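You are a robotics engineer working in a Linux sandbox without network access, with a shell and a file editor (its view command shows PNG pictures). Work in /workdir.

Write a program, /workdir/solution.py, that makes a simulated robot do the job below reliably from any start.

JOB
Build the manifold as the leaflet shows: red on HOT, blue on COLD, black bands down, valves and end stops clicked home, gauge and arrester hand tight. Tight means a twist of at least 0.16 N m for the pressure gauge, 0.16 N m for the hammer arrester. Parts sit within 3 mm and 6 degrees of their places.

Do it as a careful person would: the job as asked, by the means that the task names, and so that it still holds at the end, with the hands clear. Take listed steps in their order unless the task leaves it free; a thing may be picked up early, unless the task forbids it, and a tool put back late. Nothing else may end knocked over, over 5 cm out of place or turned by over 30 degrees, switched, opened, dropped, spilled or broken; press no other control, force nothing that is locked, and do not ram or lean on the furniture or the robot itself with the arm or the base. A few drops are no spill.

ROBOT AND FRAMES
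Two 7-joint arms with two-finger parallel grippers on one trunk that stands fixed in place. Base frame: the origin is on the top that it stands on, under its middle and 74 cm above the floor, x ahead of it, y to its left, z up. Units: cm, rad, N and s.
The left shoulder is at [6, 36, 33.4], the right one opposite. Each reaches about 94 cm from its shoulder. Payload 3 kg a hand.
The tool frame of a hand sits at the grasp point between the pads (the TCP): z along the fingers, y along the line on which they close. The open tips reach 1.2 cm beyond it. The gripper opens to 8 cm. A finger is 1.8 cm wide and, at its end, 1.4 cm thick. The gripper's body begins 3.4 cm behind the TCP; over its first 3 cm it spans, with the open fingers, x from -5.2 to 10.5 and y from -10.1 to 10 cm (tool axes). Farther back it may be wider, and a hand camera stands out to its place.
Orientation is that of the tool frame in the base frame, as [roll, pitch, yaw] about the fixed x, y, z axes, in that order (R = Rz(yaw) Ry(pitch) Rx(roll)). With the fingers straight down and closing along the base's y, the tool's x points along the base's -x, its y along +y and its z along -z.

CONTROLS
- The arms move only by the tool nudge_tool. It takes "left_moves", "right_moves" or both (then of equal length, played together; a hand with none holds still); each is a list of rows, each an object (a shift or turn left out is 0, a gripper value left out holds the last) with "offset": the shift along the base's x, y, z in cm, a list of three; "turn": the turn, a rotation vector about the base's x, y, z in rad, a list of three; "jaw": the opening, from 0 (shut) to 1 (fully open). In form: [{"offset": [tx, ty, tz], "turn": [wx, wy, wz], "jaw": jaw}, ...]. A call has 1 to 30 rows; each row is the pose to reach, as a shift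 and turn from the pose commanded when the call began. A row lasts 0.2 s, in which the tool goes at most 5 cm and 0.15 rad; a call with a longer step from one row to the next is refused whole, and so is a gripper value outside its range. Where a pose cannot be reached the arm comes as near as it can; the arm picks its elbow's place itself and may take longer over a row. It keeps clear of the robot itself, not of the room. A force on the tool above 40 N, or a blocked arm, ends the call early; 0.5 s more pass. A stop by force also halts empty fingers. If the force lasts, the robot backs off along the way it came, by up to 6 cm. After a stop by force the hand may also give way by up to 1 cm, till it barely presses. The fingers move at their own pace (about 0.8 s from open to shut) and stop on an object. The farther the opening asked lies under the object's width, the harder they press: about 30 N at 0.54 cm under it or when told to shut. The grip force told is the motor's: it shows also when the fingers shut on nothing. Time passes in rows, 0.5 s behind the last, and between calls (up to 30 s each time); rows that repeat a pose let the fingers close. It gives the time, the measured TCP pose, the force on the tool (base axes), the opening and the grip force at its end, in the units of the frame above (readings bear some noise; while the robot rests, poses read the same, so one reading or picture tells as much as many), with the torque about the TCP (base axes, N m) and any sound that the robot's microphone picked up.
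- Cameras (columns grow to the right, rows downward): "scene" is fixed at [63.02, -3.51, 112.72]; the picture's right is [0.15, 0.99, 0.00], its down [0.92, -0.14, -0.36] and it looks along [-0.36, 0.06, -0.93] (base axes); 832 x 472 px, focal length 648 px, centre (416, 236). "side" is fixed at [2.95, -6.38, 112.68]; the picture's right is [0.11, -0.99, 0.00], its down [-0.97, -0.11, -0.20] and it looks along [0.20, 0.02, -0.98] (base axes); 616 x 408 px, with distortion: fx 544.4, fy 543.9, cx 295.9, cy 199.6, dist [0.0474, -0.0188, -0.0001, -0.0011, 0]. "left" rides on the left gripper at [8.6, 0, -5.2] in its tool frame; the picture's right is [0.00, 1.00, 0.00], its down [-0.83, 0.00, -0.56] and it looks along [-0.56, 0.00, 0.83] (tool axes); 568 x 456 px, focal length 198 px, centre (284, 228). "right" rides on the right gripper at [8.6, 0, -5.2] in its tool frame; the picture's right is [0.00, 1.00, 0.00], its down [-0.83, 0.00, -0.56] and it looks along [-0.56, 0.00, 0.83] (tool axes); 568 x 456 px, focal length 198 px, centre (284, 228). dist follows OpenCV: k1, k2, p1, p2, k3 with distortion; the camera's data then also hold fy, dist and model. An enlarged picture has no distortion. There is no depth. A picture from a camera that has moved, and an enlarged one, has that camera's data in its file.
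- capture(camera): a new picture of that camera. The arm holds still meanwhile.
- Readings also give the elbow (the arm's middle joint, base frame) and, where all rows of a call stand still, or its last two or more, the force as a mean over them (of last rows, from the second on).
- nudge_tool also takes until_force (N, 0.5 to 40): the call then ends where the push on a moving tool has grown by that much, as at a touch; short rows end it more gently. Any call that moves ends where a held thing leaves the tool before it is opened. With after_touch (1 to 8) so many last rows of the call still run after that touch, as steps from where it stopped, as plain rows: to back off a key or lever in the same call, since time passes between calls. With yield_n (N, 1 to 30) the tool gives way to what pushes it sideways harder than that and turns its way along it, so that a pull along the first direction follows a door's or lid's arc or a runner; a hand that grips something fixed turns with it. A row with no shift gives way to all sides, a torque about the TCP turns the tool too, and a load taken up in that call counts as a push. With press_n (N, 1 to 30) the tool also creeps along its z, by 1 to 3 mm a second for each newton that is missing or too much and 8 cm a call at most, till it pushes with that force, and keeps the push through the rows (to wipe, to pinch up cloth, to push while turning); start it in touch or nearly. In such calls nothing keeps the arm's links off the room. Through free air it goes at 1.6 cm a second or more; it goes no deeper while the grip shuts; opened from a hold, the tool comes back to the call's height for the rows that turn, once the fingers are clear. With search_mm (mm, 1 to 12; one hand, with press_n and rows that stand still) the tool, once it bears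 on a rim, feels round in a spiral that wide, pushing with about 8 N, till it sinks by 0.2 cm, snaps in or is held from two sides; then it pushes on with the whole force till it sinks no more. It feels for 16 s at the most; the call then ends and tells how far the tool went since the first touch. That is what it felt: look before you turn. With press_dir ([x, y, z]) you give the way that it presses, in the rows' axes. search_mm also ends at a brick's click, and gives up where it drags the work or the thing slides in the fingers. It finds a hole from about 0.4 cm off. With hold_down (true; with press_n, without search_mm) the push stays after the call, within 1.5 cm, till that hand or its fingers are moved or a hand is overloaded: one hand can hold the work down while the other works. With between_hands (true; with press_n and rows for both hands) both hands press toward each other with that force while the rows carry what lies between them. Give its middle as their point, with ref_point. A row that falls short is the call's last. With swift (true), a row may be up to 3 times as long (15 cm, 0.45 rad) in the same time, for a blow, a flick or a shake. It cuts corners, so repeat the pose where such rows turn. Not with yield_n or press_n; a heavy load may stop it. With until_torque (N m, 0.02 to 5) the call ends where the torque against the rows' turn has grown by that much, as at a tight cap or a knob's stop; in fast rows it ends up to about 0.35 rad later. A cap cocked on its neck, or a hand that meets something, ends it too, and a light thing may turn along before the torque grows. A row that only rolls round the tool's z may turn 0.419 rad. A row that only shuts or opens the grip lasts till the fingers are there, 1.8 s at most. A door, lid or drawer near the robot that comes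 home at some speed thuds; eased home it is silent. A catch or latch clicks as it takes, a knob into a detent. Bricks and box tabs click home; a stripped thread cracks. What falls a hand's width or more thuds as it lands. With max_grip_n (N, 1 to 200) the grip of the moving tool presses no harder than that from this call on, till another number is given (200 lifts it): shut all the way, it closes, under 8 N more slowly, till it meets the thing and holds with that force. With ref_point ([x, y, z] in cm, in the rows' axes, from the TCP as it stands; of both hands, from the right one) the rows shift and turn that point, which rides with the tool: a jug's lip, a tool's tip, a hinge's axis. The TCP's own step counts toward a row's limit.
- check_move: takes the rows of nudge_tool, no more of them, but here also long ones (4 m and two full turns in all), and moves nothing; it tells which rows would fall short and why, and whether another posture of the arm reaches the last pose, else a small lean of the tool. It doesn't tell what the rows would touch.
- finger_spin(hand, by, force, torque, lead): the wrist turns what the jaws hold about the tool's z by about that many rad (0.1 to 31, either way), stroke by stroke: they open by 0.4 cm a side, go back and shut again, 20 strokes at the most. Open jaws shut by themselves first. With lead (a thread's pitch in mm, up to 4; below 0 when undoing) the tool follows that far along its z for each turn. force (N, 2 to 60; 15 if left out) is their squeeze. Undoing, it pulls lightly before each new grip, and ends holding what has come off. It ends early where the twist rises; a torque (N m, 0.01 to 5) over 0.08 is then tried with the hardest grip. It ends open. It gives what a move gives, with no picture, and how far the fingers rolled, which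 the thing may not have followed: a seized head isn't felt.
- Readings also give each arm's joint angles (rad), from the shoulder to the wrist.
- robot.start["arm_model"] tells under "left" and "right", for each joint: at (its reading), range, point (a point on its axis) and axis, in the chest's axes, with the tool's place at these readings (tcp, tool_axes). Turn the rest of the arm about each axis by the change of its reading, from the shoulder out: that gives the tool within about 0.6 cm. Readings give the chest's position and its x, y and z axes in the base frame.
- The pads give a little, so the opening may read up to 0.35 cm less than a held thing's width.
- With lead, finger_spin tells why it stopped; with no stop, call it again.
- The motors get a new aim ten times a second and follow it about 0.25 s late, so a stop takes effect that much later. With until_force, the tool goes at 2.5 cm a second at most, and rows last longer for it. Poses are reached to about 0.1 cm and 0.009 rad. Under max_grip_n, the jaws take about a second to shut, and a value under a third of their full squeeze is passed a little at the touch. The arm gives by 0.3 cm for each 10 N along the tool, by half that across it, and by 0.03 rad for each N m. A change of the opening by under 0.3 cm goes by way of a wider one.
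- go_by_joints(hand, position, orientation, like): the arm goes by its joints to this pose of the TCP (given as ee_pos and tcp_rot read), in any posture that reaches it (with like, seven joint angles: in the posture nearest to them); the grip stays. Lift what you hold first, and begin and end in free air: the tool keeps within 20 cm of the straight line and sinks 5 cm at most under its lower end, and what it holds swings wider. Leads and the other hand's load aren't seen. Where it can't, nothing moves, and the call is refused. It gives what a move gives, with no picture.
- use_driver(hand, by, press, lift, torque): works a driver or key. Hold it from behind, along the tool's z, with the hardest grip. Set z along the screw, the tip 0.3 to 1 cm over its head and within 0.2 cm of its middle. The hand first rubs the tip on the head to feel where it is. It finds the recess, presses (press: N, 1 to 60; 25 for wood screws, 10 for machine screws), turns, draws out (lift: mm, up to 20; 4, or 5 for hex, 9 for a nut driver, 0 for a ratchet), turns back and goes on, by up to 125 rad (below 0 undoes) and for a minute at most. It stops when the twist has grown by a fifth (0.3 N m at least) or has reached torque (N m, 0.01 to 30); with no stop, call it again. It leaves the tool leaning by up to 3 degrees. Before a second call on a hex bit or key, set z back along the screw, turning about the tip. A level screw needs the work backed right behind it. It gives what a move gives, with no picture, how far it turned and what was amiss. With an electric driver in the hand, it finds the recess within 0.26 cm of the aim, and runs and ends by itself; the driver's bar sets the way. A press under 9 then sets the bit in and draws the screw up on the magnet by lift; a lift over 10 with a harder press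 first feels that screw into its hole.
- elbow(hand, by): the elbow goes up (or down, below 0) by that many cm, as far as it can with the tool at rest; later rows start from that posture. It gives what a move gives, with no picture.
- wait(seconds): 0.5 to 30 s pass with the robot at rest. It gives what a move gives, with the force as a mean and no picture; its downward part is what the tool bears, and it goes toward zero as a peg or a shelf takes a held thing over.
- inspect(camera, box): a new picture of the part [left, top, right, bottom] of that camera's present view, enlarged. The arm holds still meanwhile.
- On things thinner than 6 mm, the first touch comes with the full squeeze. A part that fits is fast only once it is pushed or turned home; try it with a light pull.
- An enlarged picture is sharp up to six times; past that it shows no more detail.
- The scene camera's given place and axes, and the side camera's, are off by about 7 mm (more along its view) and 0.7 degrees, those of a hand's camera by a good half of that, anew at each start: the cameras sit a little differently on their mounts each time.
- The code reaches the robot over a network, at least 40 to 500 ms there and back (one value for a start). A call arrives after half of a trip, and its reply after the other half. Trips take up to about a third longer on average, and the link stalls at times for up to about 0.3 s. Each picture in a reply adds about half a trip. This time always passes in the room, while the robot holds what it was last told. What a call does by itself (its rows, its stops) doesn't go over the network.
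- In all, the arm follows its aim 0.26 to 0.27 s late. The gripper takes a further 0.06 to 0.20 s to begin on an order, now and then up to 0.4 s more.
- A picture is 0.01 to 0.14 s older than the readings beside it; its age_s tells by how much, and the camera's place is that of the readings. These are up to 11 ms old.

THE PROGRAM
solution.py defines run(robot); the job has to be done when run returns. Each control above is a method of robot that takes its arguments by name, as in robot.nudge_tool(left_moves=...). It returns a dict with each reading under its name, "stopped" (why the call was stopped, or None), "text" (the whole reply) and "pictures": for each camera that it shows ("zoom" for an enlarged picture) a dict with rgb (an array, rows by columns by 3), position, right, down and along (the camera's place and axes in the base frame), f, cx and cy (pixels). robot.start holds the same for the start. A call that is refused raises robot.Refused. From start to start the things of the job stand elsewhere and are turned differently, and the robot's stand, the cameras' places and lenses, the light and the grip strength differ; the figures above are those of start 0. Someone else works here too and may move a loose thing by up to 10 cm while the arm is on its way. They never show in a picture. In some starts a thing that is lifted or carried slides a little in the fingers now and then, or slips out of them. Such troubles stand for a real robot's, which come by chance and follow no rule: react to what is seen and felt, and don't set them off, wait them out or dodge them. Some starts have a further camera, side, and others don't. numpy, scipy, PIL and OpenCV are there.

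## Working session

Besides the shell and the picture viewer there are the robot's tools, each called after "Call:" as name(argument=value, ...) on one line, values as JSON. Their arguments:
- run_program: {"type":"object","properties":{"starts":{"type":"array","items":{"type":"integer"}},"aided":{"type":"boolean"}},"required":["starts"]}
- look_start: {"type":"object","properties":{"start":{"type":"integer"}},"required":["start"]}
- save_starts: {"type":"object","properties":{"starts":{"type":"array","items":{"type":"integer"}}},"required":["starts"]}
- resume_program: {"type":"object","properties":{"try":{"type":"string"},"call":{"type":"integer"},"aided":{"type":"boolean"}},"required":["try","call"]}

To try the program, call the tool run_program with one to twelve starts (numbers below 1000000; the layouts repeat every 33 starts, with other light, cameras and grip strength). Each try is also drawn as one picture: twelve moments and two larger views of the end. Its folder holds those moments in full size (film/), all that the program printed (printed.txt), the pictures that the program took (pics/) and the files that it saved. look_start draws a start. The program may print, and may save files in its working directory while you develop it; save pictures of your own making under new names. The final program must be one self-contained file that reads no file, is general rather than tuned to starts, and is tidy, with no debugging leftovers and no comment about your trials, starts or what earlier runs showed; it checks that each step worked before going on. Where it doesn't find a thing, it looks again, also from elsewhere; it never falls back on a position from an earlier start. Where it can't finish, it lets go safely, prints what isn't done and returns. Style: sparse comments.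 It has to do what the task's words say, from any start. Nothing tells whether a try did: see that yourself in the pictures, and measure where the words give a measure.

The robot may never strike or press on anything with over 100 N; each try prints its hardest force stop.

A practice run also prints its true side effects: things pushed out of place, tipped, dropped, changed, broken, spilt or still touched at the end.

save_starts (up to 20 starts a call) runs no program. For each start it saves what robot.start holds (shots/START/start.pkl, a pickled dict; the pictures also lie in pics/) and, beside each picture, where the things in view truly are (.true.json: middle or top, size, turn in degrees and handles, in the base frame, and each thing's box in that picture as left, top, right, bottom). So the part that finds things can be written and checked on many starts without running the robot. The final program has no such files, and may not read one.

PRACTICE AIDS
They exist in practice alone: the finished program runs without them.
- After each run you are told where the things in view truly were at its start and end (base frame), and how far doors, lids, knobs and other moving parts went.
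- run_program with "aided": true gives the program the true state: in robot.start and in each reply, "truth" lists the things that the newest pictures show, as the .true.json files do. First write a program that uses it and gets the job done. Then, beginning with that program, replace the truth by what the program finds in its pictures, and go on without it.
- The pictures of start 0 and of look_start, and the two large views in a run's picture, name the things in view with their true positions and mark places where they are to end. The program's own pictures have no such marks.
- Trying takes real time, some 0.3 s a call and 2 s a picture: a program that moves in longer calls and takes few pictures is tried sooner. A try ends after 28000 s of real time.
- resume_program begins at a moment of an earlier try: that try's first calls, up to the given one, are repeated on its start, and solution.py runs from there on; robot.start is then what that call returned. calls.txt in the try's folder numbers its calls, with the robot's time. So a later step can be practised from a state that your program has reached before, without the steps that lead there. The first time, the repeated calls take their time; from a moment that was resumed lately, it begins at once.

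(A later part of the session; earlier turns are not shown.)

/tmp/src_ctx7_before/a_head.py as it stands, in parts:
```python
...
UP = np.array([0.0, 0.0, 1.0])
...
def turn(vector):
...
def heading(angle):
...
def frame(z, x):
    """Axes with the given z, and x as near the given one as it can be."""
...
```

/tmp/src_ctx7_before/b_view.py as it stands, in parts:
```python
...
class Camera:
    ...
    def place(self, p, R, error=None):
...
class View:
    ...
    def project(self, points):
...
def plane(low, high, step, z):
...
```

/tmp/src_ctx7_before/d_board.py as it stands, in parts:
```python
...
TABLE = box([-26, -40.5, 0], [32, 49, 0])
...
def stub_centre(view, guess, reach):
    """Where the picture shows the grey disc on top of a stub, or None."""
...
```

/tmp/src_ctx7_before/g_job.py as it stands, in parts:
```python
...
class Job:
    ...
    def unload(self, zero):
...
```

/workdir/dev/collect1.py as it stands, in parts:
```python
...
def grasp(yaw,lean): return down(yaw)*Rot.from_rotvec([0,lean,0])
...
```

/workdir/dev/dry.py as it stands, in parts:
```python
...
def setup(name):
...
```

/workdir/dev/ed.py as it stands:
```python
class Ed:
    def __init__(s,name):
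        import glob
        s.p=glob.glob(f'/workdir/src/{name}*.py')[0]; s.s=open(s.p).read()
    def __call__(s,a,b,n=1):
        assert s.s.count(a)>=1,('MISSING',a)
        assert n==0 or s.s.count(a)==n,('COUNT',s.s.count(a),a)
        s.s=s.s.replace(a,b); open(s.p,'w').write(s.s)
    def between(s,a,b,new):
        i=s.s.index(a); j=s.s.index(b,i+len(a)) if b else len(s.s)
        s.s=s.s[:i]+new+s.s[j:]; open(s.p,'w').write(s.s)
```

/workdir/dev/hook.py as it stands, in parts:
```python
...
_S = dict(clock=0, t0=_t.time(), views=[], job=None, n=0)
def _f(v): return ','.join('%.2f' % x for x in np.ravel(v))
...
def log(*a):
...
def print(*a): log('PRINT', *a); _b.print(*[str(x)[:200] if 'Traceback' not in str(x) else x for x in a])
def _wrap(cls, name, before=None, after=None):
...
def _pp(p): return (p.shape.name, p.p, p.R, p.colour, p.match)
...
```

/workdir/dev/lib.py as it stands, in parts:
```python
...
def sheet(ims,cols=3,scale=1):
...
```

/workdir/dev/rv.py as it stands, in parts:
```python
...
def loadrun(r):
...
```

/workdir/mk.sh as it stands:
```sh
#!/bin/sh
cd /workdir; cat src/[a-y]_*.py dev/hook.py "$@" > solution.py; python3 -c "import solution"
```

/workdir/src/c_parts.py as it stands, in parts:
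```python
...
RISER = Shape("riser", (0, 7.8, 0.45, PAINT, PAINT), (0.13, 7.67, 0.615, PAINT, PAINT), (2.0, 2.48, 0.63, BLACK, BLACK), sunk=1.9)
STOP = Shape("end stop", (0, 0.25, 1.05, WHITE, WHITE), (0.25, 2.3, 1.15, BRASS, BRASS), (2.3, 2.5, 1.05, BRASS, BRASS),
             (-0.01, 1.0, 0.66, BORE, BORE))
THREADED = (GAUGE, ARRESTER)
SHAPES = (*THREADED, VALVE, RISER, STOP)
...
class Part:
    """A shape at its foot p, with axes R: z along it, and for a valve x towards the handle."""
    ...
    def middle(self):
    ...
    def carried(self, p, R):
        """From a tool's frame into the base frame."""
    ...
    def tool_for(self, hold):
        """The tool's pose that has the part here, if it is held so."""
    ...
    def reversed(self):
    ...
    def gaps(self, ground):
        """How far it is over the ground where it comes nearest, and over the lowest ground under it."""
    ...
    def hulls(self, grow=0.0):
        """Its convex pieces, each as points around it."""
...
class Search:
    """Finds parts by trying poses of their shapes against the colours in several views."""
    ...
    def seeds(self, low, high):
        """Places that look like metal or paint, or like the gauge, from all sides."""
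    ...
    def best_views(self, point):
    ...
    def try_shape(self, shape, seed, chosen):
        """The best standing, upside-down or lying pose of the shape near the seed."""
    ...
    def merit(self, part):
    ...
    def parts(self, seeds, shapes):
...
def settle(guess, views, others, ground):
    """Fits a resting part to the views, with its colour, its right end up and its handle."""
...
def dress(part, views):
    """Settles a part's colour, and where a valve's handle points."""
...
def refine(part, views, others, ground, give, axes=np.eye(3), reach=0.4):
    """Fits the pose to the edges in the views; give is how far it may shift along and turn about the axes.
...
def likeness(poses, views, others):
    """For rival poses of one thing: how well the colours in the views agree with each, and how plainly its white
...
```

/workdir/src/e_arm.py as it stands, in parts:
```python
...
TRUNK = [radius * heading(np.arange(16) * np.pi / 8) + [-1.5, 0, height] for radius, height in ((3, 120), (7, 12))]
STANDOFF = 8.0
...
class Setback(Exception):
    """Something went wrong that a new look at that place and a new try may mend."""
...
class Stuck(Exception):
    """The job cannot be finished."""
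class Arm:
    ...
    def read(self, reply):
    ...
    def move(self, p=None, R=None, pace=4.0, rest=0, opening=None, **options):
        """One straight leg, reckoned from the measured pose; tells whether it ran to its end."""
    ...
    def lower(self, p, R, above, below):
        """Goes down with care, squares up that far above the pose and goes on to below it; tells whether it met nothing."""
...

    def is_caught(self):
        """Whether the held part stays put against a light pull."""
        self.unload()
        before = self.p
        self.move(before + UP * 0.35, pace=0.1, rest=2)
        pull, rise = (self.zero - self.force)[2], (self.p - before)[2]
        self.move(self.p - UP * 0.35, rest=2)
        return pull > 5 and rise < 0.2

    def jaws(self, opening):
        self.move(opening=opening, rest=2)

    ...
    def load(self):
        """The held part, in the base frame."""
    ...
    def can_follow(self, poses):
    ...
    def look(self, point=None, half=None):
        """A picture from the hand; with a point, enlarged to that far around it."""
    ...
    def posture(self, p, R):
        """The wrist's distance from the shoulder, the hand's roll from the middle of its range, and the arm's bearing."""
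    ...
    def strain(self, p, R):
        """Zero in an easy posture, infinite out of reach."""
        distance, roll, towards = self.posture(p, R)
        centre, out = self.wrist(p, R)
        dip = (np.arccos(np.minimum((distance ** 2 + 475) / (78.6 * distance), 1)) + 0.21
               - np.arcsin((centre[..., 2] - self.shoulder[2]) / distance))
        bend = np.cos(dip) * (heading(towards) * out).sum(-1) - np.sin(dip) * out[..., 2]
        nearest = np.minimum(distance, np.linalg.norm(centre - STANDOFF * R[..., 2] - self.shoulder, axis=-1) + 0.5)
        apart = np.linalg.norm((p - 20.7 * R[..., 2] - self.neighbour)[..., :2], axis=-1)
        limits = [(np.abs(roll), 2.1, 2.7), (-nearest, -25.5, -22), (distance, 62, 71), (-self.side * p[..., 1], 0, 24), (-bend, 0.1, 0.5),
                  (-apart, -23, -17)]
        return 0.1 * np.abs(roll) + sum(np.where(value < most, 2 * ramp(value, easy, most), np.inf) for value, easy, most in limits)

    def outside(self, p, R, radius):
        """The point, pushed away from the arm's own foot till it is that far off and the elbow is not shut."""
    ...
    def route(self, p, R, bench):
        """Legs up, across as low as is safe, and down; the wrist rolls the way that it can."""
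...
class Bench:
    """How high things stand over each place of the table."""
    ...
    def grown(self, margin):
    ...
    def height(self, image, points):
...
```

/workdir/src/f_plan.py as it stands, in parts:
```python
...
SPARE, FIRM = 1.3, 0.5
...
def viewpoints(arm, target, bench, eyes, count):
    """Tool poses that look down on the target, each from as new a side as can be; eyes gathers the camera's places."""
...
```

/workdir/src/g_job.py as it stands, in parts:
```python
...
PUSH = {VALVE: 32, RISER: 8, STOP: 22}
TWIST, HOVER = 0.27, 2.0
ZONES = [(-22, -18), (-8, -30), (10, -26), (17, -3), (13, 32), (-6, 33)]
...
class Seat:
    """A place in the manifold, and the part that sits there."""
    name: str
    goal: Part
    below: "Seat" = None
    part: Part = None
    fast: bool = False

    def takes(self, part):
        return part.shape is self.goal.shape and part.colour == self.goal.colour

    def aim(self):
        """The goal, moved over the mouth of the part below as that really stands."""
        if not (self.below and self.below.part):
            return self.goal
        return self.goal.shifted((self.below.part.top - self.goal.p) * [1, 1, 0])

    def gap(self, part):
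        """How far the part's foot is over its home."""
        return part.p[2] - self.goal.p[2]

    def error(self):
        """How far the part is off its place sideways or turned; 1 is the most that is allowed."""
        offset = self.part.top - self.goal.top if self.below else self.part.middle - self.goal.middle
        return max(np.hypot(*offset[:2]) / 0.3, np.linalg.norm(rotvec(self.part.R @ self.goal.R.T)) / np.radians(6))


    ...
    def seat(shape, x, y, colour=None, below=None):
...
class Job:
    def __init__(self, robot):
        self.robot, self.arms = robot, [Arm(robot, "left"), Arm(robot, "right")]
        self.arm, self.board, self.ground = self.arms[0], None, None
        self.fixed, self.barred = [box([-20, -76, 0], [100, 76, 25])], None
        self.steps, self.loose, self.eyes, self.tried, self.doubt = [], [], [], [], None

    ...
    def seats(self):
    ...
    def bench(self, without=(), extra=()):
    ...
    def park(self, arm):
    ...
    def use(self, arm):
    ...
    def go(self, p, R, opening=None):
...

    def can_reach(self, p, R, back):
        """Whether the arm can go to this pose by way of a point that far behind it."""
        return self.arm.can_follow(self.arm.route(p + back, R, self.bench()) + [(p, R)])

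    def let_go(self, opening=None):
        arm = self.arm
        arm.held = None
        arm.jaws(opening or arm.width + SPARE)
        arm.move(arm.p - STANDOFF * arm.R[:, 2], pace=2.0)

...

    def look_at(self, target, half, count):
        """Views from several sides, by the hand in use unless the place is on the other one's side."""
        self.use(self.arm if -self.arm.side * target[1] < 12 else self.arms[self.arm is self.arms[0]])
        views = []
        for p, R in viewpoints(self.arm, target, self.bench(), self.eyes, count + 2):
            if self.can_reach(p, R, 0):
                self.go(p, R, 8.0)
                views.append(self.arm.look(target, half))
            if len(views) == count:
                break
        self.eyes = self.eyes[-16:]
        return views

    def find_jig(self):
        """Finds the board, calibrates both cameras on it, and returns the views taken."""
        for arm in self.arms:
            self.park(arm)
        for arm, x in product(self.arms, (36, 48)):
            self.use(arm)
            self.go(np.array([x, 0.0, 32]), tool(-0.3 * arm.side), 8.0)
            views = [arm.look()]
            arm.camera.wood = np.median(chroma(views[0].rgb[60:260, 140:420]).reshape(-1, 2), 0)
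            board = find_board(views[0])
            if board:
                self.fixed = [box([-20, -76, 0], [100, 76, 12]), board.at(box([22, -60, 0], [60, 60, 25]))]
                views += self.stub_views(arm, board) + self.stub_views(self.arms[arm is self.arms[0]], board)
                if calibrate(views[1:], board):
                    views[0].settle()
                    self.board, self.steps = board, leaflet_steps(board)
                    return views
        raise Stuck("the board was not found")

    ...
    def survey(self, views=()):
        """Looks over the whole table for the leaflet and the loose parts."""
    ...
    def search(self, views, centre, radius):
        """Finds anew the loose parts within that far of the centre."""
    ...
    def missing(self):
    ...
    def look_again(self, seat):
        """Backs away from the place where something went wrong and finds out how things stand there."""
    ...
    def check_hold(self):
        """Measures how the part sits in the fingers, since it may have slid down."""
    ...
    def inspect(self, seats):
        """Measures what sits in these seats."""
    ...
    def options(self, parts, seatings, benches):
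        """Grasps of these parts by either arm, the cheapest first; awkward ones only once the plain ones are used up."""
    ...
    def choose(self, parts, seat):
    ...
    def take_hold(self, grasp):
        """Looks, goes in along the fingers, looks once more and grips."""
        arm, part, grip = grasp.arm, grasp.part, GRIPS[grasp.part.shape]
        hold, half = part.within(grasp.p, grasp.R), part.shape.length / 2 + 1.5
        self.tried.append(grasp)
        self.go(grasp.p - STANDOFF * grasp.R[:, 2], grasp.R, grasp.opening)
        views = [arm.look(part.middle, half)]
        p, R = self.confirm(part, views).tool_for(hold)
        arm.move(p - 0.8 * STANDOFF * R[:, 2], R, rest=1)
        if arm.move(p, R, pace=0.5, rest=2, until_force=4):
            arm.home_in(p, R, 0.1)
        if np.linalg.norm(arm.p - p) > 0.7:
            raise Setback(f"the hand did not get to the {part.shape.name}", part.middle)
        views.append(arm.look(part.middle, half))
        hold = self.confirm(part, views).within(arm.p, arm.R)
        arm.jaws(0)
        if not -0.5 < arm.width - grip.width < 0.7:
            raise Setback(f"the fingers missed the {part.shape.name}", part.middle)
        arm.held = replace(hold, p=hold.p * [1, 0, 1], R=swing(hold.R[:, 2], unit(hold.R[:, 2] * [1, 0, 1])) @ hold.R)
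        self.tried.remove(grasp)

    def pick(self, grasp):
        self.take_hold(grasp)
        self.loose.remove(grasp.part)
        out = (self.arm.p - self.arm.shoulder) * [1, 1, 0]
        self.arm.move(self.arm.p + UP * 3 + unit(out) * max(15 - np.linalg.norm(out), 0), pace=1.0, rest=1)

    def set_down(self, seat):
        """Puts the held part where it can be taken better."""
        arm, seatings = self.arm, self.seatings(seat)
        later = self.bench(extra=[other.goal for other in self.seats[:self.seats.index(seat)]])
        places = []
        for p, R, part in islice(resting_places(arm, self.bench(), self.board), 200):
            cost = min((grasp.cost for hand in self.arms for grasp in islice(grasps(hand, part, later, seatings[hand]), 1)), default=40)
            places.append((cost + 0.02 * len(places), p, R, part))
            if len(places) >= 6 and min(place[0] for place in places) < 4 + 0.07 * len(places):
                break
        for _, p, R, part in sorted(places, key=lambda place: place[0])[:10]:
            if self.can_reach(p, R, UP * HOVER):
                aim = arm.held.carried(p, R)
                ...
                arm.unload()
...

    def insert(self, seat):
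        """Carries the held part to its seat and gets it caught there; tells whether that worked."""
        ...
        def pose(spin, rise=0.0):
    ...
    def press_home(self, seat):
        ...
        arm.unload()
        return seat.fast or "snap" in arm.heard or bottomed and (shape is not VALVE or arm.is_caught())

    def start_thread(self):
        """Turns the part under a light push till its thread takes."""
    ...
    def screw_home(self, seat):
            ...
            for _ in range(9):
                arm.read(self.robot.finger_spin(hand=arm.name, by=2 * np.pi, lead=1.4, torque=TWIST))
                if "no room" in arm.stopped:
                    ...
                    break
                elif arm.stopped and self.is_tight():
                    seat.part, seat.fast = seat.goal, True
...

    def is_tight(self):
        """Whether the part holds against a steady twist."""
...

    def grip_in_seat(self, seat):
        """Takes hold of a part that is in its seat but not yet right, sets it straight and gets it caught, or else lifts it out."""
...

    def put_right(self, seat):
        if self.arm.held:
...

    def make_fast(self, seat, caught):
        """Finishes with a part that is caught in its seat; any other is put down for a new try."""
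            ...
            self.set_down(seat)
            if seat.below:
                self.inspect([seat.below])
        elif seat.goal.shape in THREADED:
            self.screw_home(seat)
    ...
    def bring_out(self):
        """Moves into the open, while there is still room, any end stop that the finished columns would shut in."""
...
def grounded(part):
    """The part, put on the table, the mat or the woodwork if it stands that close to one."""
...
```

```bash
cd /workdir && cp -r src src_033 && cat > /tmp/e.py <<'E'
exec(open('/workdir/dev/ed.py').read())
e=Ed('e_')
e.between('    def is_caught(self):','    def jaws(self', '''    def is_caught(self, travel=0.34):
        """Whether the held part withstands a light pull within that much travel."""
        self.unload()
        rise = 0.0
        while rise < travel - 0.01 and (self.zero - self.force)[2] < 5:
            self.move(self.p + UP * 0.17, rest=2)
            rise += 0.17
        pull = (self.zero - self.force)[2]
        self.move(self.p - UP * rise, rest=2)
        return pull >= 5

''')
e('''        apart = np.linalg.norm((p - 20.7 * R[..., 2] - self.neighbour)[..., :2], axis=-1)
''','''        apart = np.minimum(*(np.linalg.norm((p - back * R[..., 2] - self.neighbour)[..., :2], axis=-1) for back in (20.7, 20.7 + STANDOFF)))
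''')
e('(-apart, -23, -17)]','(-apart, -29, -21.5)]')
e=Ed('g_')
e.between('    def can_reach(self','    def let_go(','''    def can_reach(self, p, R, back):
        """Whether the arm can go to this pose by way of a point that far behind it, and get up and away again."""
        arm, clear = self.arm, p - STANDOFF * R[:, 2]
        way_out = [(clear, R), (arm.outside(np.r_[clear[:2], max(clear[2], 27)], R, 17), R)]
        return arm.can_follow(arm.route(p + back, R, self.bench()) + [(p, R)] + way_out * bool(np.any(back)))

''')
e.between('    def look_at(self','    def find_jig(','''    def look_at(self, target, half, count):
        """Views from several sides, by the hand in use unless the place is on the other one's side or it finds no way."""
        arms, views = sorted(self.arms, key=lambda arm: -arm.side * target[1] - 24 * (arm is self.arm)), []
        for arm in arms * 2:
            self.use(arm)
            for p, R in viewpoints(arm, target, self.bench(), self.eyes, count + 2):
                if self.can_reach(p, R, 0):
                    self.go(p, R, 8.0)
                    views.append(arm.look(target, half))
                if len(views) == count:
                    self.eyes = self.eyes[-16:]
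                    return views
        raise Setback("the place cannot be seen")

''')
e('''        arm.jaws(0)
        if not -0.5 <''','''        arm.jaws(grip.width)
        arm.jaws(0)
        if not -0.5 <''')
e('''        self.loose.remove(grasp.part)
''','''        self.loose.remove(grasp.part)
        self.taken = grasp.part
''')
e('self.steps, self.loose, self.eyes, self.tried, self.doubt = [], [], [], [], None','self.steps, self.loose, self.eyes, self.tried = [], [], [], []\n        self.doubt, self.taken = None, None')
e.between('        for _, p, R, part in sorted(places','    def insert(self','''        places = [place[1:] for place in sorted(places, key=lambda place: place[0])[:10]]
        p, R, part = next((place for place in places if self.can_reach(*place[:2], UP * HOVER)), (*self.taken.tool_for(arm.held), self.taken))
        aim = arm.held.carried(p, R)
        self.go(p + UP * HOVER, R)
        self.check_hold()
        arm.lower(*aim.tool_for(arm.held), 0.6, 0.8)
        arm.unload()
        self.loose.append(part)
        self.let_go()

''')
e('"""Puts the held part where it can be taken better."""','"""Puts the held part where it can be taken better, or else back where it was."""')
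e('arm.is_caught())\n\n    def start_thread','arm.is_caught(0.68))\n\n    def start_thread')
e('lead=1.4, torque=TWIST))','lead=1.4, torque=0.08))')
e('elif arm.stopped and self.is_tight():','elif arm.stopped and self.tighten():')
e.between('    def is_tight(self','    def grip_in_seat(','''    def tighten(self):
        """Twists on in small steps; tells whether the part then holds against a steady twist."""
        arm, twists = self.arm, [0.0, 0.0]
        arm.move(R=turn(UP * max(-1.8 - arm.posture(arm.p, arm.R)[1], 0)) @ arm.R)
        arm.jaws(0)
        while len(twists) < 30 and min(twists[-2:]) < TWIST:
            arm.move(R=turn(-UP * np.interp(twists[-1], [0.17, TWIST], [0.025, 0.006])) @ arm.R, rest=2)
            twists.append(abs(arm.moment[2]))
        arm.jaws(arm.width + SPARE)
        return min(twists[-2:]) >= TWIST

''')
e('TWIST, HOVER = 0.27, 2.0','TWIST, HOVER = 0.24, 2.0')
e('    fast: bool = False\n','    fast: bool = False\n    surveys: int = 0\n')
e.between('    def put_right(self','    def make_fast(','''    def persist(self, action, seat, tries):
        """Repeats the action till it tells that it is done, and clears up after each setback."""
        for _ in range(tries):
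            try:
                if self.arm.held:
                    self.set_down(seat)
                if self.doubt is not None:
                    self.look_again(seat)
                if action(seat):
                    return
            except Setback as setback:
                print(f"{seat.name}: {setback}")
                self.doubt = setback.place
        raise Stuck(f"too much went wrong with the {seat.name}")

    def fit(self, seat):
        if seat.below and not seat.below.fast:
            self.persist(self.fit, seat.below, 14)
            self.inspect([seat.below])
        elif seat.part:
            self.make_fast(seat, self.grip_in_seat(seat))
        elif grasp := self.choose([part for part in self.loose if seat.takes(part)], seat):
            self.pick(grasp)
            self.make_fast(seat, self.insert(seat))
        elif seat.surveys < 3:
            seat.surveys += 1
            self.tried.clear()
            self.inspect([seat])
            self.survey()
        else:
            raise Stuck(f"no {seat.goal.shape.name} is in sight and in reach")
        return seat.fast

''')
e('''            if seat.below:
                self.inspect([seat.below])
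        elif seat.goal.shape in THREADED:''','''            self.inspect([seat.below] if seat.below else self.steps[1] + self.steps[2])
        elif seat.goal.shape in THREADED:''')
E
python3 /tmp/e.py; sed -n '/def bring_out/,$p' src/g_job.py | head -5
```

```text
    def bring_out(self):
        """Moves into the open, while there is still room, any end stop that the finished columns would shut in."""
        seat = self.steps[-1][0]
        columns = [other.goal for step in self.steps[:-1] for other in step]
        seatings, done = self.seatings(seat), []
```

```bash
cd /workdir && cat > /tmp/e.py <<'E'
exec(open('/workdir/dev/ed.py').read())
e=Ed('g_')
e('"""Repeats the action till it tells that it is done, and clears up after each setback."""','"""Repeats the action as long as it asks for another go or meets with a setback, which is cleared up first."""')
e('''                if action(seat):
                    return
''','''                if not action(seat):
                    return
''')
e('def persist(self, action, seat, tries):','def persist(self, action, seat):')
e('for _ in range(tries):','for _ in range(14):')
e('self.persist(self.fit, seat.below, 14)','self.persist(self.fit, seat.below)')
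e('        return seat.fast\n\n    def make_fast','        return not seat.fast\n\n    def make_fast')
e('self.inspect([seat.below] if seat.below else self.steps[1] + self.steps[2])','self.inspect([seat.below] if seat.below else [other for other in self.seats if other.part or other is seat])')
e('stub_centre(view, stub, 0.8)','stub_centre(view, stub, 1.2)')
e.between('    def bring_out(self','def grounded(','''    def bring_out(self, seat):
        """Moves into the open, while there is still room, an end stop that the finished columns would shut in."""
        columns = [other.goal for step in self.steps[:-1] for other in step]
        seatings, stops = self.seatings(seat), [part for part in self.loose if seat.takes(part)]
        for part in stops:
            later = self.bench([other for other in self.loose if other is part or other not in stops], columns)
            cost = min((grasp.cost for grasp in islice(self.options([part], seatings, {part: later}), 1)), default=99)
            grasp = self.choose([part], seat) if cost > 12 else None
            if grasp and grasp.cost < cost - 3:
                self.pick(grasp)
                return True
        return False

    def build(self):
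        self.survey(self.find_jig())
        if self.missing():
            self.survey()
        with suppress(Stuck):
            self.persist(self.bring_out, self.steps[-1][0])
        for step in self.steps:
            todo = step
            for limit in (0.8, 0.9, 1.0, np.inf, np.inf):
                for seat in todo:
                    self.persist(self.fit, seat)
                self.persist(lambda _: self.inspect(step), step[0])
                todo = [seat for seat in step if not seat.fast or seat.error() > limit]
                if not todo:
                    break
            else:
                raise Stuck(f"the {todo[0].name} does not stay in its place")

    def finish(self):
        """Puts down whatever is still held and takes the hands away."""
        for _ in range(3):
            try:
                if self.arm.held:
                    self.set_down(self.steps[-1][0])
                elif self.doubt is not None:
                    self.let_go()
                for arm in self.arms:
                    self.park(arm)
                return
            except Setback as setback:
                print(setback)
                self.doubt = None
                if self.arm.held:
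                    self.arm.move(self.arm.p * [1, 1, 0], pace=0.5, until_force=3)
                self.let_go()


''')
e=Ed('a_')
e('from dataclasses import','from contextlib import suppress\nfrom dataclasses import')
e=Ed('c_')
e.between('def settle(guess','def dress(','''def settle(guess, views, others, ground):
    """Fits a resting part to the views, with its colour, its right end up and its handle."""
    def fitted(*poses):
        return [refine(pose, views, others, ground, (1, 1, 1, *[0.015 if pose.standing else 0.2] * 3)) for pose in poses]

    def sunk(fit):
        return max(-fit.gaps(ground)[1] - fit.shape.sunk - 0.25, 0)

    fits = fitted(guess, guess.reversed()) if guess.shape is RISER or not guess.upright else fitted(guess)
    if guess.shape is STOP and (not guess.upright or sunk(fits[0]) or fits[0].match < 0.6):
        resting = np.r_[guess.middle[:2], ground.height(ground.bare, guess.middle) + STOP.radius]
        rivals = [(guess.middle, UP)] + [(resting, axis) for axis in (UP, *heading(np.arange(8) * np.pi / 4))]
        fits += fitted(*(Part(STOP, middle - axis * STOP.length / 2, frame(axis, [0.8, 0.6, 0.013])) for middle, axis in rivals))
    agreement, contrast = likeness(fits, views, others)
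    return dress(fits[np.argmax([fit.match + 0.05 * fit.upright - sunk(fit) for fit in fits] + agreement + 0.5 * contrast)], views)


''')
e=Ed('../dev/hook')
e("_wrap(Job, 'is_tight'","_wrap(Job, 'tighten'")
e("_wrap(Job, 'bring_out', before=lambda s: _S.update(first=[_pp(p) for p in s.loose]))","_wrap(Job, 'bring_out', before=lambda s, seat: _S.setdefault('first', [_pp(p) for p in s.loose]))")
e("before=lambda s: _S.update(z=_f(s.load.p)","before=lambda s, *a: _S.update(z=_f(s.load.p)")
e("after=lambda s, r: log('  caught'","after=lambda s, r, *a: log('  caught'")
e=Ed('../dev/dry')
e('def is_tight','def tighten')
E
python3 /tmp/e.py
cat > dev/t_srv.py <<'E'
exec(open('/workdir/dev/rv.py').read())
for r in sys.argv[1:]:
    d,view,b,ground=loadrun(r); t=time.time()
    k=[i for i,q in enumerate(d['views']) if q['point'] is None or q['half']==19]; k=[i for n,i in enumerate(k) if i==n]
    vs=[view(i) for i in k]
    S=Search(vs,b.hulls(),ground); sd=S.seeds((2,-47),(64,b.p[1]+49)); sd=[p for p in sd if not(p[0]-b.p[0]>19.4 and -16<p[1]-b.p[1]<27) and np.hypot(p[0]-6,abs(p[1])-36)>8.5 and np.hypot(p[0],p[1])>7]
    fs=S.parts(sd,SHAPES)
    print(r,len(vs),'%.0fs'%(time.time()-t),[sum(p.shape is sh for p in fs) for sh in SHAPES],*['| %s %s %s %.2f'%(f.shape.name[:3],f.p.round(1),'' if f.upright else f.R[:,2].round(2),f.match) for f in fs if f.match<.6 or not f.upright or f.shape is STOP and f.gaps(ground)[1]<-.3],flush=True)
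E
(timeout 500 python3 dev/t_srv.py 033_start18 033_start6 033_start3 033_start4 033_start0 033_start7 > /tmp/a.txt 2>&1 &) ; timeout 500 python3 dev/t_ref.py 2>&1 | cut -c1-200; cat /tmp/a.txt
```

```text
0 36 28.2 [1, 1, 6, 6, 6] 
1 37 20.5 [1, 1, 6, 6, 6] 
3 43 17.2 [1, 1, 6, 6, 6] | gau [46.5 29.3  3.4] [-0.02  1.    0.02] 0.81| end [ 20.7 -32.3   1. ] [-1.   -0.02  0.02] 0.68
4 40 14.3 [1, 1, 6, 6, 6] | end [ 19.7 -23.2   1.1] [-1.   -0.   -0.02] 0.66
6 43 15.5 [1, 1, 6, 6, 6] | end [ 15.1 -17.4   1.2] [-1.    0.05 -0.03] 0.68
8 39 13.0 [1, 1, 6, 7, 6] | ris [ 47.7 -51.4   4. ] [-0.  1. -0.] 0.46
11 34 13.0 [1, 1, 6, 6, 6] 
12 39 11.8 [1, 1, 6, 6, 6] | gau [49.3 19.8  1.1] [0.85 0.05 0.53] 0.68
14 47 11.9 [1, 1, 6, 6, 6] 
18 49 14.9 [1, 1, 6, 6, 6] | arr [51.1 38.2  1.5] [ 1.   -0.04 -0.02] 0.88| end [ 15.4 -21.6   1. ] [-1.   -0.04  0.07] 0.58
19 41 10.4 [1, 1, 6, 6, 6] 
21 43 14.6 [1, 1, 6, 6, 6] 
22 50 13.9 [1, 1, 6, 6, 6] | end [ 14.7 -16.9   1.1] [-1.   -0.06 -0.02] 0.66
23 38 10.4 [1, 1, 6, 6, 6] 
riser [ 0.012  0.022 -0.209  0.     0.898] [0.02  0.026 0.053 0.    0.053] [0.065 0.084 0.382 0.   ] 0.7056179775280899
valve [ 0.011  0.013 -0.002 -0.066  0.785] [0.032 0.028 0.051 1.032 0.048] [0.108 0.094 0.136 2.756] 0.6626323751891074
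end stop [-0.009  0.018 -0.067  0.     0.787] [0.047 0.039 0.118 0.    0.077] [0.156 0.153 0.372 0.   ] 0.5783582089552238
Traceback (most recent call last):
  File "/workdir/dev/t_srv.py", line 1, in <module>
    exec(open('/workdir/dev/rv.py').read())
    ~~~~^^^^^^^^^^^^^^^^^^^^^^^^^^^^^^^^^^^
  File "<string>", line 18, in <module>
ValueError: invalid literal for int() with base 10: '033_start4'
```

```bash
cd /workdir && mv dev/t_srv.py dev/t_survey.py && (timeout 500 python3 dev/t_survey.py 033_start18 033_start6 033_start3 033_start4 033_start0 033_start7 033_start5 033_start12 > /tmp/a.txt 2>&1 &) ; cat > dev/t_cover.py <<'E'
exec(open('/workdir/dev/dry.py').read())
j=setup(sys.argv[1]); j.loose=[]
for s in j.seats[:-1]: s.part=s.goal
seat=j.seats[-1]; se=j.seatings(seat); bench=j.bench(); mode=sys.argv[2]
xs=np.arange(2,27,3.); ys=np.arange(-8,-42,-3.)
print('   ',*['%8.0f'%x for x in xs])
for y in ys:
    row=''
    for x in xs:
        cell=''
        for a in ([None] if mode=='s' else np.arange(8)*np.pi/4+.1):
            ax=UP if a is None else heading(a); z=j.ground.height(j.ground.grown(1.2),np.array([x,y,0.]))
            if z>1 or np.hypot(x-6,y+36)<10.5 or np.hypot(x+1.5,y)<9: cell+='#'; continue
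            p=Part(STOP,np.array([x,y,z+(1.25 if a is None else 1.15)])-1.25*ax,frame(ax,[.8,.6,.01]))
            g=next(j.options([p],se,{p:bench}),None)
            cell+='.' if g is None else ('dsh' if g.arm.side<0 else 'DSH')[min(int(g.cost//8),2)] if mode!='s' else '%s%.0f'%(g.arm.name[0],g.cost)
        row+=' %8s'%cell
    print('%3.0f'%y+row,flush=True)
E
timeout 550 python3 dev/t_cover.py 033_start6 s; cat /tmp/a.txt
```

```text
           2        5        8       11       14       17       20       23       26
 -8        #       r9       r3       r2       r2       r1       r6        #        #
-11      l10       r6       r3       r2       r3       r2      r11        #        #
-14      r14       l6       r4       r3       r3       r3       l5        #        #
-17      r12       r5       r4       r4       r5       l4       r4       l6       l5
-20       r7       r4       r3       r4       r6       r4       r4       r3       r3
-23       r6       r6       r5       r5       r7       r4       r4       r3       r2
-26      r19        #        #      r24      r10       r4       r3       r3       r2
-29        #        #        #        #        .       r5       r3       r3       r3
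-32        #        #        #        #        #      r10       r4       r3       r3
-35        #        #        #        #        #      r15       r5       r3       r3
-38        #        #        #        #        #      r14       r4       r3       r3
-41        #        #        #        #        #       r6       r4       r3       r3
033_start18 23 19s [1, 1, 6, 7, 6] | arr [51.2 38.2  1.3] [ 1.   -0.03 -0.01] 0.85 | ris [ 10.2 -52.2   3.5] [-0.01  1.   -0.02] 0.58 | end [ 15.4 -21.6   1.1] [-1.   -0.05  0.03] 0.67
```

```bash
cd /workdir && time timeout 570 python3 dev/t_cover.py 033_start6 l; cat /tmp/a.txt
```

```text
           2        5        8       11       14       17       20       23       26
 -8 ######## h...h..H s...h.hH h.hhh.hh h..hhh.h hh.hhh.h h...h... ######## ########
-11 ........ s..Hh..H s.hHh.hH hhhHhhhH h..hhh.h hh.hhhHh H...H... ######## ########
-14 hH...H.. s...h... sh..HhhH hshHhhhH h..HHh.H hhHhHhHH Hh..HhH. ######## ########
-17 h...s... ss..hh.. ssh.hhh. hsh.hhh. hh..hh.. hhhHHhHH HhHHHhHs ..HH.HSs .hHH.HSs
-20 .h.hh..h .s...h.. hs..hh.. hsh.hhh. hh..hh.. shh.hhhh hhhhHhhs hhhhhhHd hhhhHhSd
-23 .h.s...h .s...h.. .s...h.. .s...h.. sh..hh.. dhhhhhhh shhhhhhs shhhhhHd shhhhhsd
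-26 ...h.... ######## ######## ........ h....... ds..hh.. dsshhhhs dshhhhhd dshhhhsd
-29 ######## ######## ######## ######## ........ ss..hh.. dsshhhhs dsshhhhd ddshhhsd
-32 ######## ######## ######## ######## ######## hs..hh.h ds.hhh.s ddhhhhhd ddshhhsd
-35 ######## ######## ######## ######## ######## hh.h.h.h dd.hhh.d ddhhhhhd ddshhhsd
-38 ######## ######## ######## ######## ######## h..hh..s ds.hhhhd ddhhhhsd ddshhhdd
-41 ######## ######## ######## ######## ######## s.hhh.sd dhhhhhsd ddhhhhdd ddshhsdd
033_start18 23 19s [1, 1, 6, 7, 6] | arr [51.2 38.2  1.3] [ 1.   -0.03 -0.01] 0.85 | ris [ 10.2 -52.2   3.5] [-0.01  1.   -0.02] 0.58 | end [ 15.4 -21.6   1.1] [-1.   -0.05  0.03] 0.67
033_start6 23 14s [1, 1, 6, 6, 6] | val [24.  25.   0.9]  0.60 | end [ 15.2 -17.4   1.3] [-1.    0.07 -0.04] 0.75
033_start3 23 12s [1, 1, 6, 6, 5] | gau [46.5 29.3  3.2] [-0.03  1.    0.04] 0.80
033_start4 23 13s [1, 1, 6, 6, 6] | end [ 19.8 -23.3   1.2] [-1.    0.02 -0.04] 0.70
033_start0 23 11s [1, 1, 6, 6, 6]
033_start7 23 14s [1, 1, 6, 7, 6] | ris [ 11.4 -52.1   4.3] [-0.07  0.99 -0.12] 0.50 | val [23.  32.8  0.9]  0.58
033_start5 23 11s [1, 1, 6, 6, 6]
033_start12 23 13s [1, 1, 6, 6, 6] | gau [49.3 19.8  1. ] [0.85 0.04 0.52] 0.73
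real	5m25.592s
user	3m19.982s
sys	1m55.551s
```

```bash
cd /workdir && grep -n "search\|PRINT" runs/033_start3/log.txt | cut -c1-260; python3 - <<'E'
exec(open('/workdir/dev/rv.py').read())
d,view,b,ground=loadrun('033_start3')
vs=[view(i) for i in range(23)]
S=Search(vs,b.hulls(),ground); P=np.array([19.5,-32.3,1.2]); sd=S.seeds(P-5,P+5); print(sd)
ch=S.best_views(P); print(ch)
for s in sd:
    g=S.try_shape(STOP,s,ch); print(g.middle,g.R[:,2],S.merit(g),g.match); f=settle(g,[vs[k] for k,_,_ in ch],[],ground); print('  ',f.middle,f.R[:,2],f.match)
ims=[]
for k,_,_ in ch:
    v=vs[k]; u=v.project(P).astype(int); im=np.pad(v.rgb,((60,60),(60,60),(0,0))); ims.append(im[u[1]+20:u[1]+100,u[0]+10:u[0]+110])
sheet(ims,5,.5)
E
```

```text
5:[99 134] search 37.51,-1.49,0.00 60 views 0 23 [1, 1, 6, 6, 6] gau(46.54,29.36,3.19 ax -0.03,1.00,0.04 m0.79) end(20.86,-32.34,1.23 ax -1.00,-0.03,-0.02 m0.73) missing []
158:[1026 1703] PRINT The manifold is built.
[array([ 19.3, -31.7,   1.5], dtype=float32), array([ 14.5, -37.3,   5.8], dtype=float32)]
[(np.int64(11), np.float64(0.7821192582923133), np.float64(34.2049444234545)), (np.int64(12), np.float64(0.748719210746644), np.float64(40.04458071084425)), (np.int64(15), np.float64(0.6904152691619851), np.float64(36.1530327442109)), (np.int64(16), np.float64(0.5910258807679085), np.float64(43.09413684756121)), (np.int64(14), np.float64(0.4371574858059297), np.float64(50.40996012165349))]
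[ 19.522 -32.484   1.105] [0. 0. 1.] 0.0 0.23762144487142814
   [ 19.608 -32.379   1.194] [-0.999 -0.036 -0.036] 0.7211895910780669
[ 11.744 -36.868   1.011] [-0.971  0.009 -0.237] 1.7596663597851876 0.3686463626447708
   [ 11.863 -36.936   1.171] [-0.986  0.163  0.041] 0.17966903073286053
```

View /workdir/v/a.png

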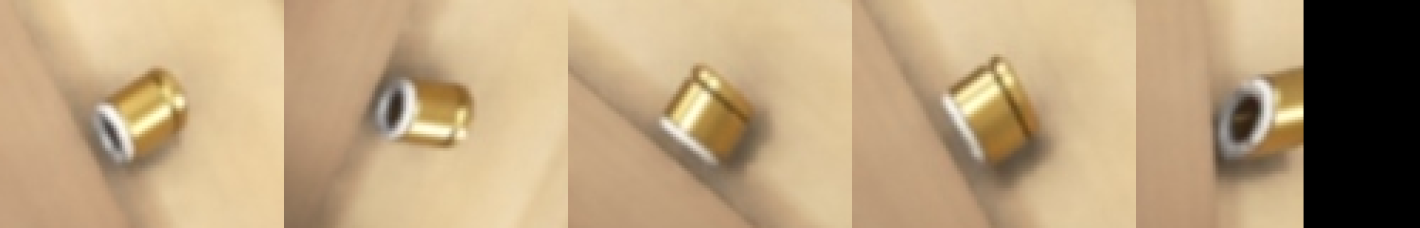

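```bash
cd /workdir && python3 - <<'E'
exec(open('/workdir/dev/ed.py').read())
e=Ed('c_'); e('if part.match < 0.28 or','if part.match < (0.15 if part.shape is STOP else 0.28) or')
E
cat > dev/t_survey.py <<'E'
exec(open('/workdir/dev/dry.py').read())
for r in sys.argv[1:]:
    d,view,b,ground=loadrun(r); t=time.time()
    k=[i for i,q in enumerate(d['views']) if q['point'] is None or q['half']==19]; k=[i for n,i in enumerate(k) if i==n][:23]
    vs=[view(i) for i in k]
    j=setup(r); j.loose=[]; j.barred=Bench([h for h in j.fixed if h[:,2].max()>3.5 and (h[:,0].min()>b.p[0]+17 or h[:,1].min()>b.p[1]+45)]+TRUNK)
    j.search(vs,b.p,60); fs=j.loose
    print(r,len(vs),'%.0fs'%(time.time()-t),[sum(p.shape is sh for p in fs) for sh in SHAPES],*['| %s %s %s %.2f'%(f.shape.name[:3],f.p.round(1),'' if f.upright else f.R[:,2].round(2),f.match) for f in fs if f.match<.6 or not f.upright or f.shape is STOP and f.gaps(ground)[1]<-.3],flush=True)
E
(timeout 550 python3 dev/t_survey.py 033_start{0,1,2,3,4,5,6,7,11,12,18} > /tmp/a.txt 2>&1 &) ; timeout 550 python3 dev/t_survey.py 029_start{0,1,2,3,4,5,6,7,8,9,10}; sleep 10; cat /tmp/a.txt
```

```text
029_start0 23 12s [1, 1, 6, 6, 6]
029_start1 23 11s [1, 1, 6, 6, 6]
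029_start2 23 11s [1, 1, 6, 6, 6]
029_start3 23 11s [1, 1, 6, 6, 6] | gau [46.5 29.4  3.2] [-0.03  1.    0.04] 0.82 | end [ 20.8 -32.4   1.2] [-1.   -0.03 -0.06] 0.71
029_start4 23 15s [1, 1, 6, 6, 6] | end [ 19.7 -23.2   1.2] [-1.    0.01 -0.05] 0.72
029_start5 23 13s [1, 1, 6, 6, 6]
029_start6 23 18s [1, 1, 6, 6, 6] | end [ 15.2 -17.4   1.1] [-1.    0.05 -0.04] 0.66
029_start7 23 15s [1, 1, 6, 6, 6] | val [24.  25.   0.9]  0.58
029_start8 23 12s [1, 1, 6, 6, 6]
029_start9 23 15s [1, 1, 6, 6, 6]
029_start10 23 14s [1, 1, 6, 6, 6]
033_start0 23 13s [1, 1, 6, 6, 6]
033_start1 23 12s [1, 1, 6, 6, 6]
033_start2 23 10s [1, 1, 6, 6, 6]
033_start3 23 13s [1, 1, 6, 6, 6] | gau [46.5 29.3  3.2] [-0.03  1.    0.03] 0.80 | val [29.  32.   0.9]  0.56 | end [ 20.9 -32.3   1.2] [-1.   -0.04 -0.04] 0.72
033_start4 23 15s [1, 1, 6, 6, 6] | end [ 19.8 -23.3   1.2] [-1.    0.02 -0.04] 0.70
033_start5 23 13s [1, 1, 6, 6, 6]
033_start6 23 20s [1, 1, 6, 6, 6] | val [24.  25.   0.9]  0.60 | end [ 15.2 -17.4   1.3] [-1.    0.06 -0.05] 0.75
033_start7 23 14s [1, 1, 6, 6, 6] | val [23.  32.8  0.9]  0.58
033_start11 23 13s [1, 1, 6, 6, 6]
033_start12 23 16s [1, 1, 6, 6, 6] | gau [49.3 19.8  1. ] [0.85 0.04 0.52] 0.72
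033_start18 23 15s [1, 1, 6, 6, 6] | arr [51.2 38.2  1.2] [ 1.   -0.03 -0.01] 0.84 | end [ 15.4 -21.6   1.1] [-1.   -0.05  0.04] 0.65
```

```bash
cd /workdir && (timeout 560 python3 dev/dry.py 033_start{0,1,3,4,6,7,12} 21 > /tmp/a.txt 2>&1 &) ; timeout 560 python3 dev/dry.py 033_start{18,11,5} 14 19 22 23 2>&1 | cut -c1-150; sleep 20; cut -c1-150 /tmp/a.txt
```

```text
   end(49.6,-6.0,2.1) l 6.5 (-2.62, 0.45) 0.5,-0.0,0.7 mg 9.00 -> put 46.4,42.0,2.1  (-1.83, 0.45)
   gau(46.5,29.1,3.6) l 1.5 (-0.96, 0.0) 0.0,-0.0,0.0 mg 9.00 -> in gauge on COLD (-1.34, 0.0)
   arr(56.2,38.0,1.2 ax 1.0,-0.0,-0.0) l 22.1 (-0.04, 0.1) -3.0,0.0,0.7 mg 9.00 -> put 58.4,38.0,1.4 0.5,-0.9,-0.0 (-1.05, 0.09)
   arr(58.4,38.0,1.4 ax 0.5,-0.9,-0.0) l 19.6 (-1.05, 0.05) -0.0,-0.0,-0.0 mg 9.00 -> put 54.4,34.0,1.4 0.3,1.0,0.0 (1.31, 0.05)
   arr(54.4,34.0,1.4 ax 0.3,1.0,0.0) l 11.3 (1.31, 0.65) -1.9,0.0,-0.9 mg 9.00 -> in arrester on HOT (-1.78, -0.92)
   end(14.0,-21.6,0.6) r 7.7 (0.61, 0.6) -0.5,-0.0,0.4 mg 0.28 -> in end stop 3 on COLD (0.84, 0.6)
033_start18 ok 402 calls 75 s
033_start11 ok 338 calls 31 s
033_start5 ok 332 calls 23 s
   end(54.5,-4.9,2.1) l 10.2 (-2.79, 0.6) -0.5,1.2,0.7 mg 9.00 -> put 15.5,2.0,1.2  (-1.05, 0.6)
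   gau(42.4,25.0,3.6) l 0.1 (-0.87, 0.0) 0.0,-0.0,0.0 mg 9.00 -> in gauge on COLD (-1.25, 0.0)
   val(29.9,44.4,3.9) l 7.4 (0.61, 0.3) -0.5,0.0,0.5 mg 7.29 -> in valve 3 on COLD (-2.93, 0.3)
14 ok 361 calls 31 s
   val(22.3,40.4,3.9) l 7.2 (-0.61, 0.75) -0.2,0.0,0.2 mg 2.88 -> in valve 3 on HOT (-2.48, 0.75)
   val(22.6,33.3,3.9) l 6.5 (0.35, 0.75) -0.2,0.0,0.2 mg 2.99 -> in valve 3 on COLD (2.44, 0.75)
   end(13.9,-23.1,1.2) r 6.7 (0.17, 0.75) 0.0,0.0,0.7 mg 1.21 -> in end stop 3 on COLD (-0.56, 0.75)
19 ok 344 calls 20 s
   end(13.5,-17.0,1.1 ax -1.0,-0.1,-0.0) r 24.5 (0.06, 0.6) 0.2,-0.0,1.0 mg 2.17 -> put 60.5,-38.0,1.1 0.7,-0.7,-0.0 (2.36, 0.51)
   gau(42.0,26.5,3.6) l 1.8 (-1.05, 0.0) -0.0,-0.0,0.0 mg 9.00 -> in gauge on COLD (-1.34, 0.0)
   end(60.5,-38.0,1.1 ax 0.7,-0.7,-0.0) r 6.2 (-0.79, 0.8) -0.3,0.0,0.4 mg 9.00 -> in end stop 3 on COLD (2.35, -0.77)
22 ok 358 calls 29 s
   end(16.8,-35.8,1.2) r 29.5 (0.64, 0.8) -0.2,2.2,1.0 mg -0.26 -> in end stop 3 on COLD (-0.52, 0.8)
23 ok 343 calls 26 s
   end(17.3,-36.8,2.1) r 12.5 (0.43, 0.92) -0.3,1.6,0.7 mg 0.25 -> in end stop 3 on COLD (-0.56, 0.92)
033_start0 ok 332 calls 36 s
033_start1 ok 333 calls 35 s
   gau(46.5,32.1,3.3 ax -0.0,1.0,0.0) l 8.8 (-1.54, -0.45) 0.2,-0.0,0.0 mg 9.00 -> in gauge on COLD (-0.43, 1.08)
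   end(19.6,-32.4,1.2 ax -1.0,-0.0,-0.0) r 34.7 (-0.17, 0.75) -0.5,-1.2,1.0 mg 0.24 -> put 33.5,-38.0,2.0 0.0,-1.0,0.0 (1.57, 0.77)
   end(33.5,-38.0,2.0 ax 0.0,-1.0,0.0) r 5.2 (-1.57, 0.95) -0.6,0.0,-0.0 mg 7.40 -> in end stop 3 on COLD (2.0, -0.62)
033_start3 ok 375 calls 38 s
   end(18.5,-23.2,1.1 ax -1.0,0.0,-0.0) r 23.4 (-0.02, 0.65) 0.0,0.0,0.7 mg 2.80 -> put 33.5,-38.0,2.0 -0.0,-1.0,-0.0 (1.57, 0.69)
   end(33.5,-38.0,2.0 ax -0.0,-1.0,-0.0) r 5.2 (-1.57, 0.95) -0.6,0.0,-0.0 mg 7.39 -> in end stop 3 on COLD (2.01, -0.62)
033_start4 ok 353 calls 36 s
   end(14.0,-17.3,1.3 ax -1.0,0.1,-0.0) r 23.9 (-0.06, 0.65) -0.0,-0.0,0.7 mg 1.24 -> put 58.5,-38.0,1.1 0.7,-0.7,-0.0 (2.36, 0.44)
   gau(42.0,26.5,3.6) l 1.8 (-1.05, 0.0) -0.0,-0.0,0.0 mg 9.00 -> in gauge on COLD (-1.25, 0.01)
   end(58.5,-38.0,1.1 ax 0.7,-0.7,-0.0) r 6.2 (-0.79, 0.8) -0.3,0.0,0.4 mg 9.00 -> in end stop 3 on COLD (2.32, -0.77)
033_start6 ok 358 calls 26 s
   val(23.0,32.8,3.9) l 7.3 (1.05, 1.05) -0.1,-0.0,0.1 mg 0.44 -> in valve 3 on COLD (-1.46, 1.05)
033_start7 ok 348 calls 22 s
   gau(51.7,20.0,2.5 ax 0.9,0.0,0.5) l 16.1 (0.04, 0.35) -0.8,0.0,0.7 mg 9.00 -> in gauge on COLD (-1.96, -0.68)
033_start12 ok 351 calls 25 s
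   end(17.1,-37.2,1.2) r 22.0 (0.52, 0.8) -0.5,2.2,0.7 mg -0.26 -> in end stop 3 on COLD (0.75, 0.8)
21 ok 339 calls 28 s
```

```bash
cd /workdir && grep -n "TABLE =\|MAT =\|TRAY =\|^TABLE\|^MAT" src/*.py | cut -c1-220; python3 - <<'E'
exec(open('/workdir/dev/ed.py').read())
e=Ed('f_'); e('plane(TABLE[0] + 4, TABLE[-1] - 3, 2.0, 0.0)','plane(TABLE[0] + [4, 8, 0], TABLE[-1] - 3, 2.0, 0.0)')
E
timeout 300 python3 dev/dry.py 033_start{6,3} | cut -c1-150; ./mk.sh
```

```text
src/d_board.py:8:MAT = box([-16.0, -40.5, 0], [18.0, 47.5, MAT_TOP])
src/d_board.py:11:TRAY = [box([-26, 49.9, 0], [35, 90, 5.3]), box([-26, 51.5, 0], [35, 90, 9.5])]
src/d_board.py:12:TABLE = box([-26, -40.5, 0], [32, 49, 0])
   end(14.0,-17.3,1.3 ax -1.0,0.1,-0.0) r 23.9 (-0.06, 0.65) -0.0,-0.0,0.7 mg 1.24 -> put 56.5,-34.0,1.1 1.0,0.0,-0.0 (-3.14, 0.33)
   gau(42.0,26.5,3.6) l 1.8 (-1.05, 0.0) -0.0,-0.0,0.0 mg 9.00 -> in gauge on COLD (-1.25, 0.01)
   end(56.5,-34.0,1.1 ax 1.0,0.0,-0.0) r 9.0 (-0.2, 0.8) -0.8,0.0,0.0 mg 9.00 -> in end stop 3 on COLD (2.32, -0.77)
033_start6 ok 356 calls 30 s
   gau(46.5,32.1,3.3 ax -0.0,1.0,0.0) l 8.8 (-1.54, -0.45) 0.2,-0.0,0.0 mg 9.00 -> in gauge on COLD (-0.43, 1.08)
   end(19.6,-32.4,1.2 ax -1.0,-0.0,-0.0) r 34.7 (-0.17, 0.75) -0.5,-1.2,1.0 mg 0.24 -> put 61.5,-34.0,1.1 0.7,-0.7,-0.0 (2.36, 0.55)
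   end(61.5,-34.0,1.1 ax 0.7,-0.7,-0.0) r 6.2 (-0.79, 0.8) -0.3,-0.0,0.4 mg 9.00 -> in end stop 3 on COLD (2.0, -0.77)
033_start3 ok 376 calls 28 s
```

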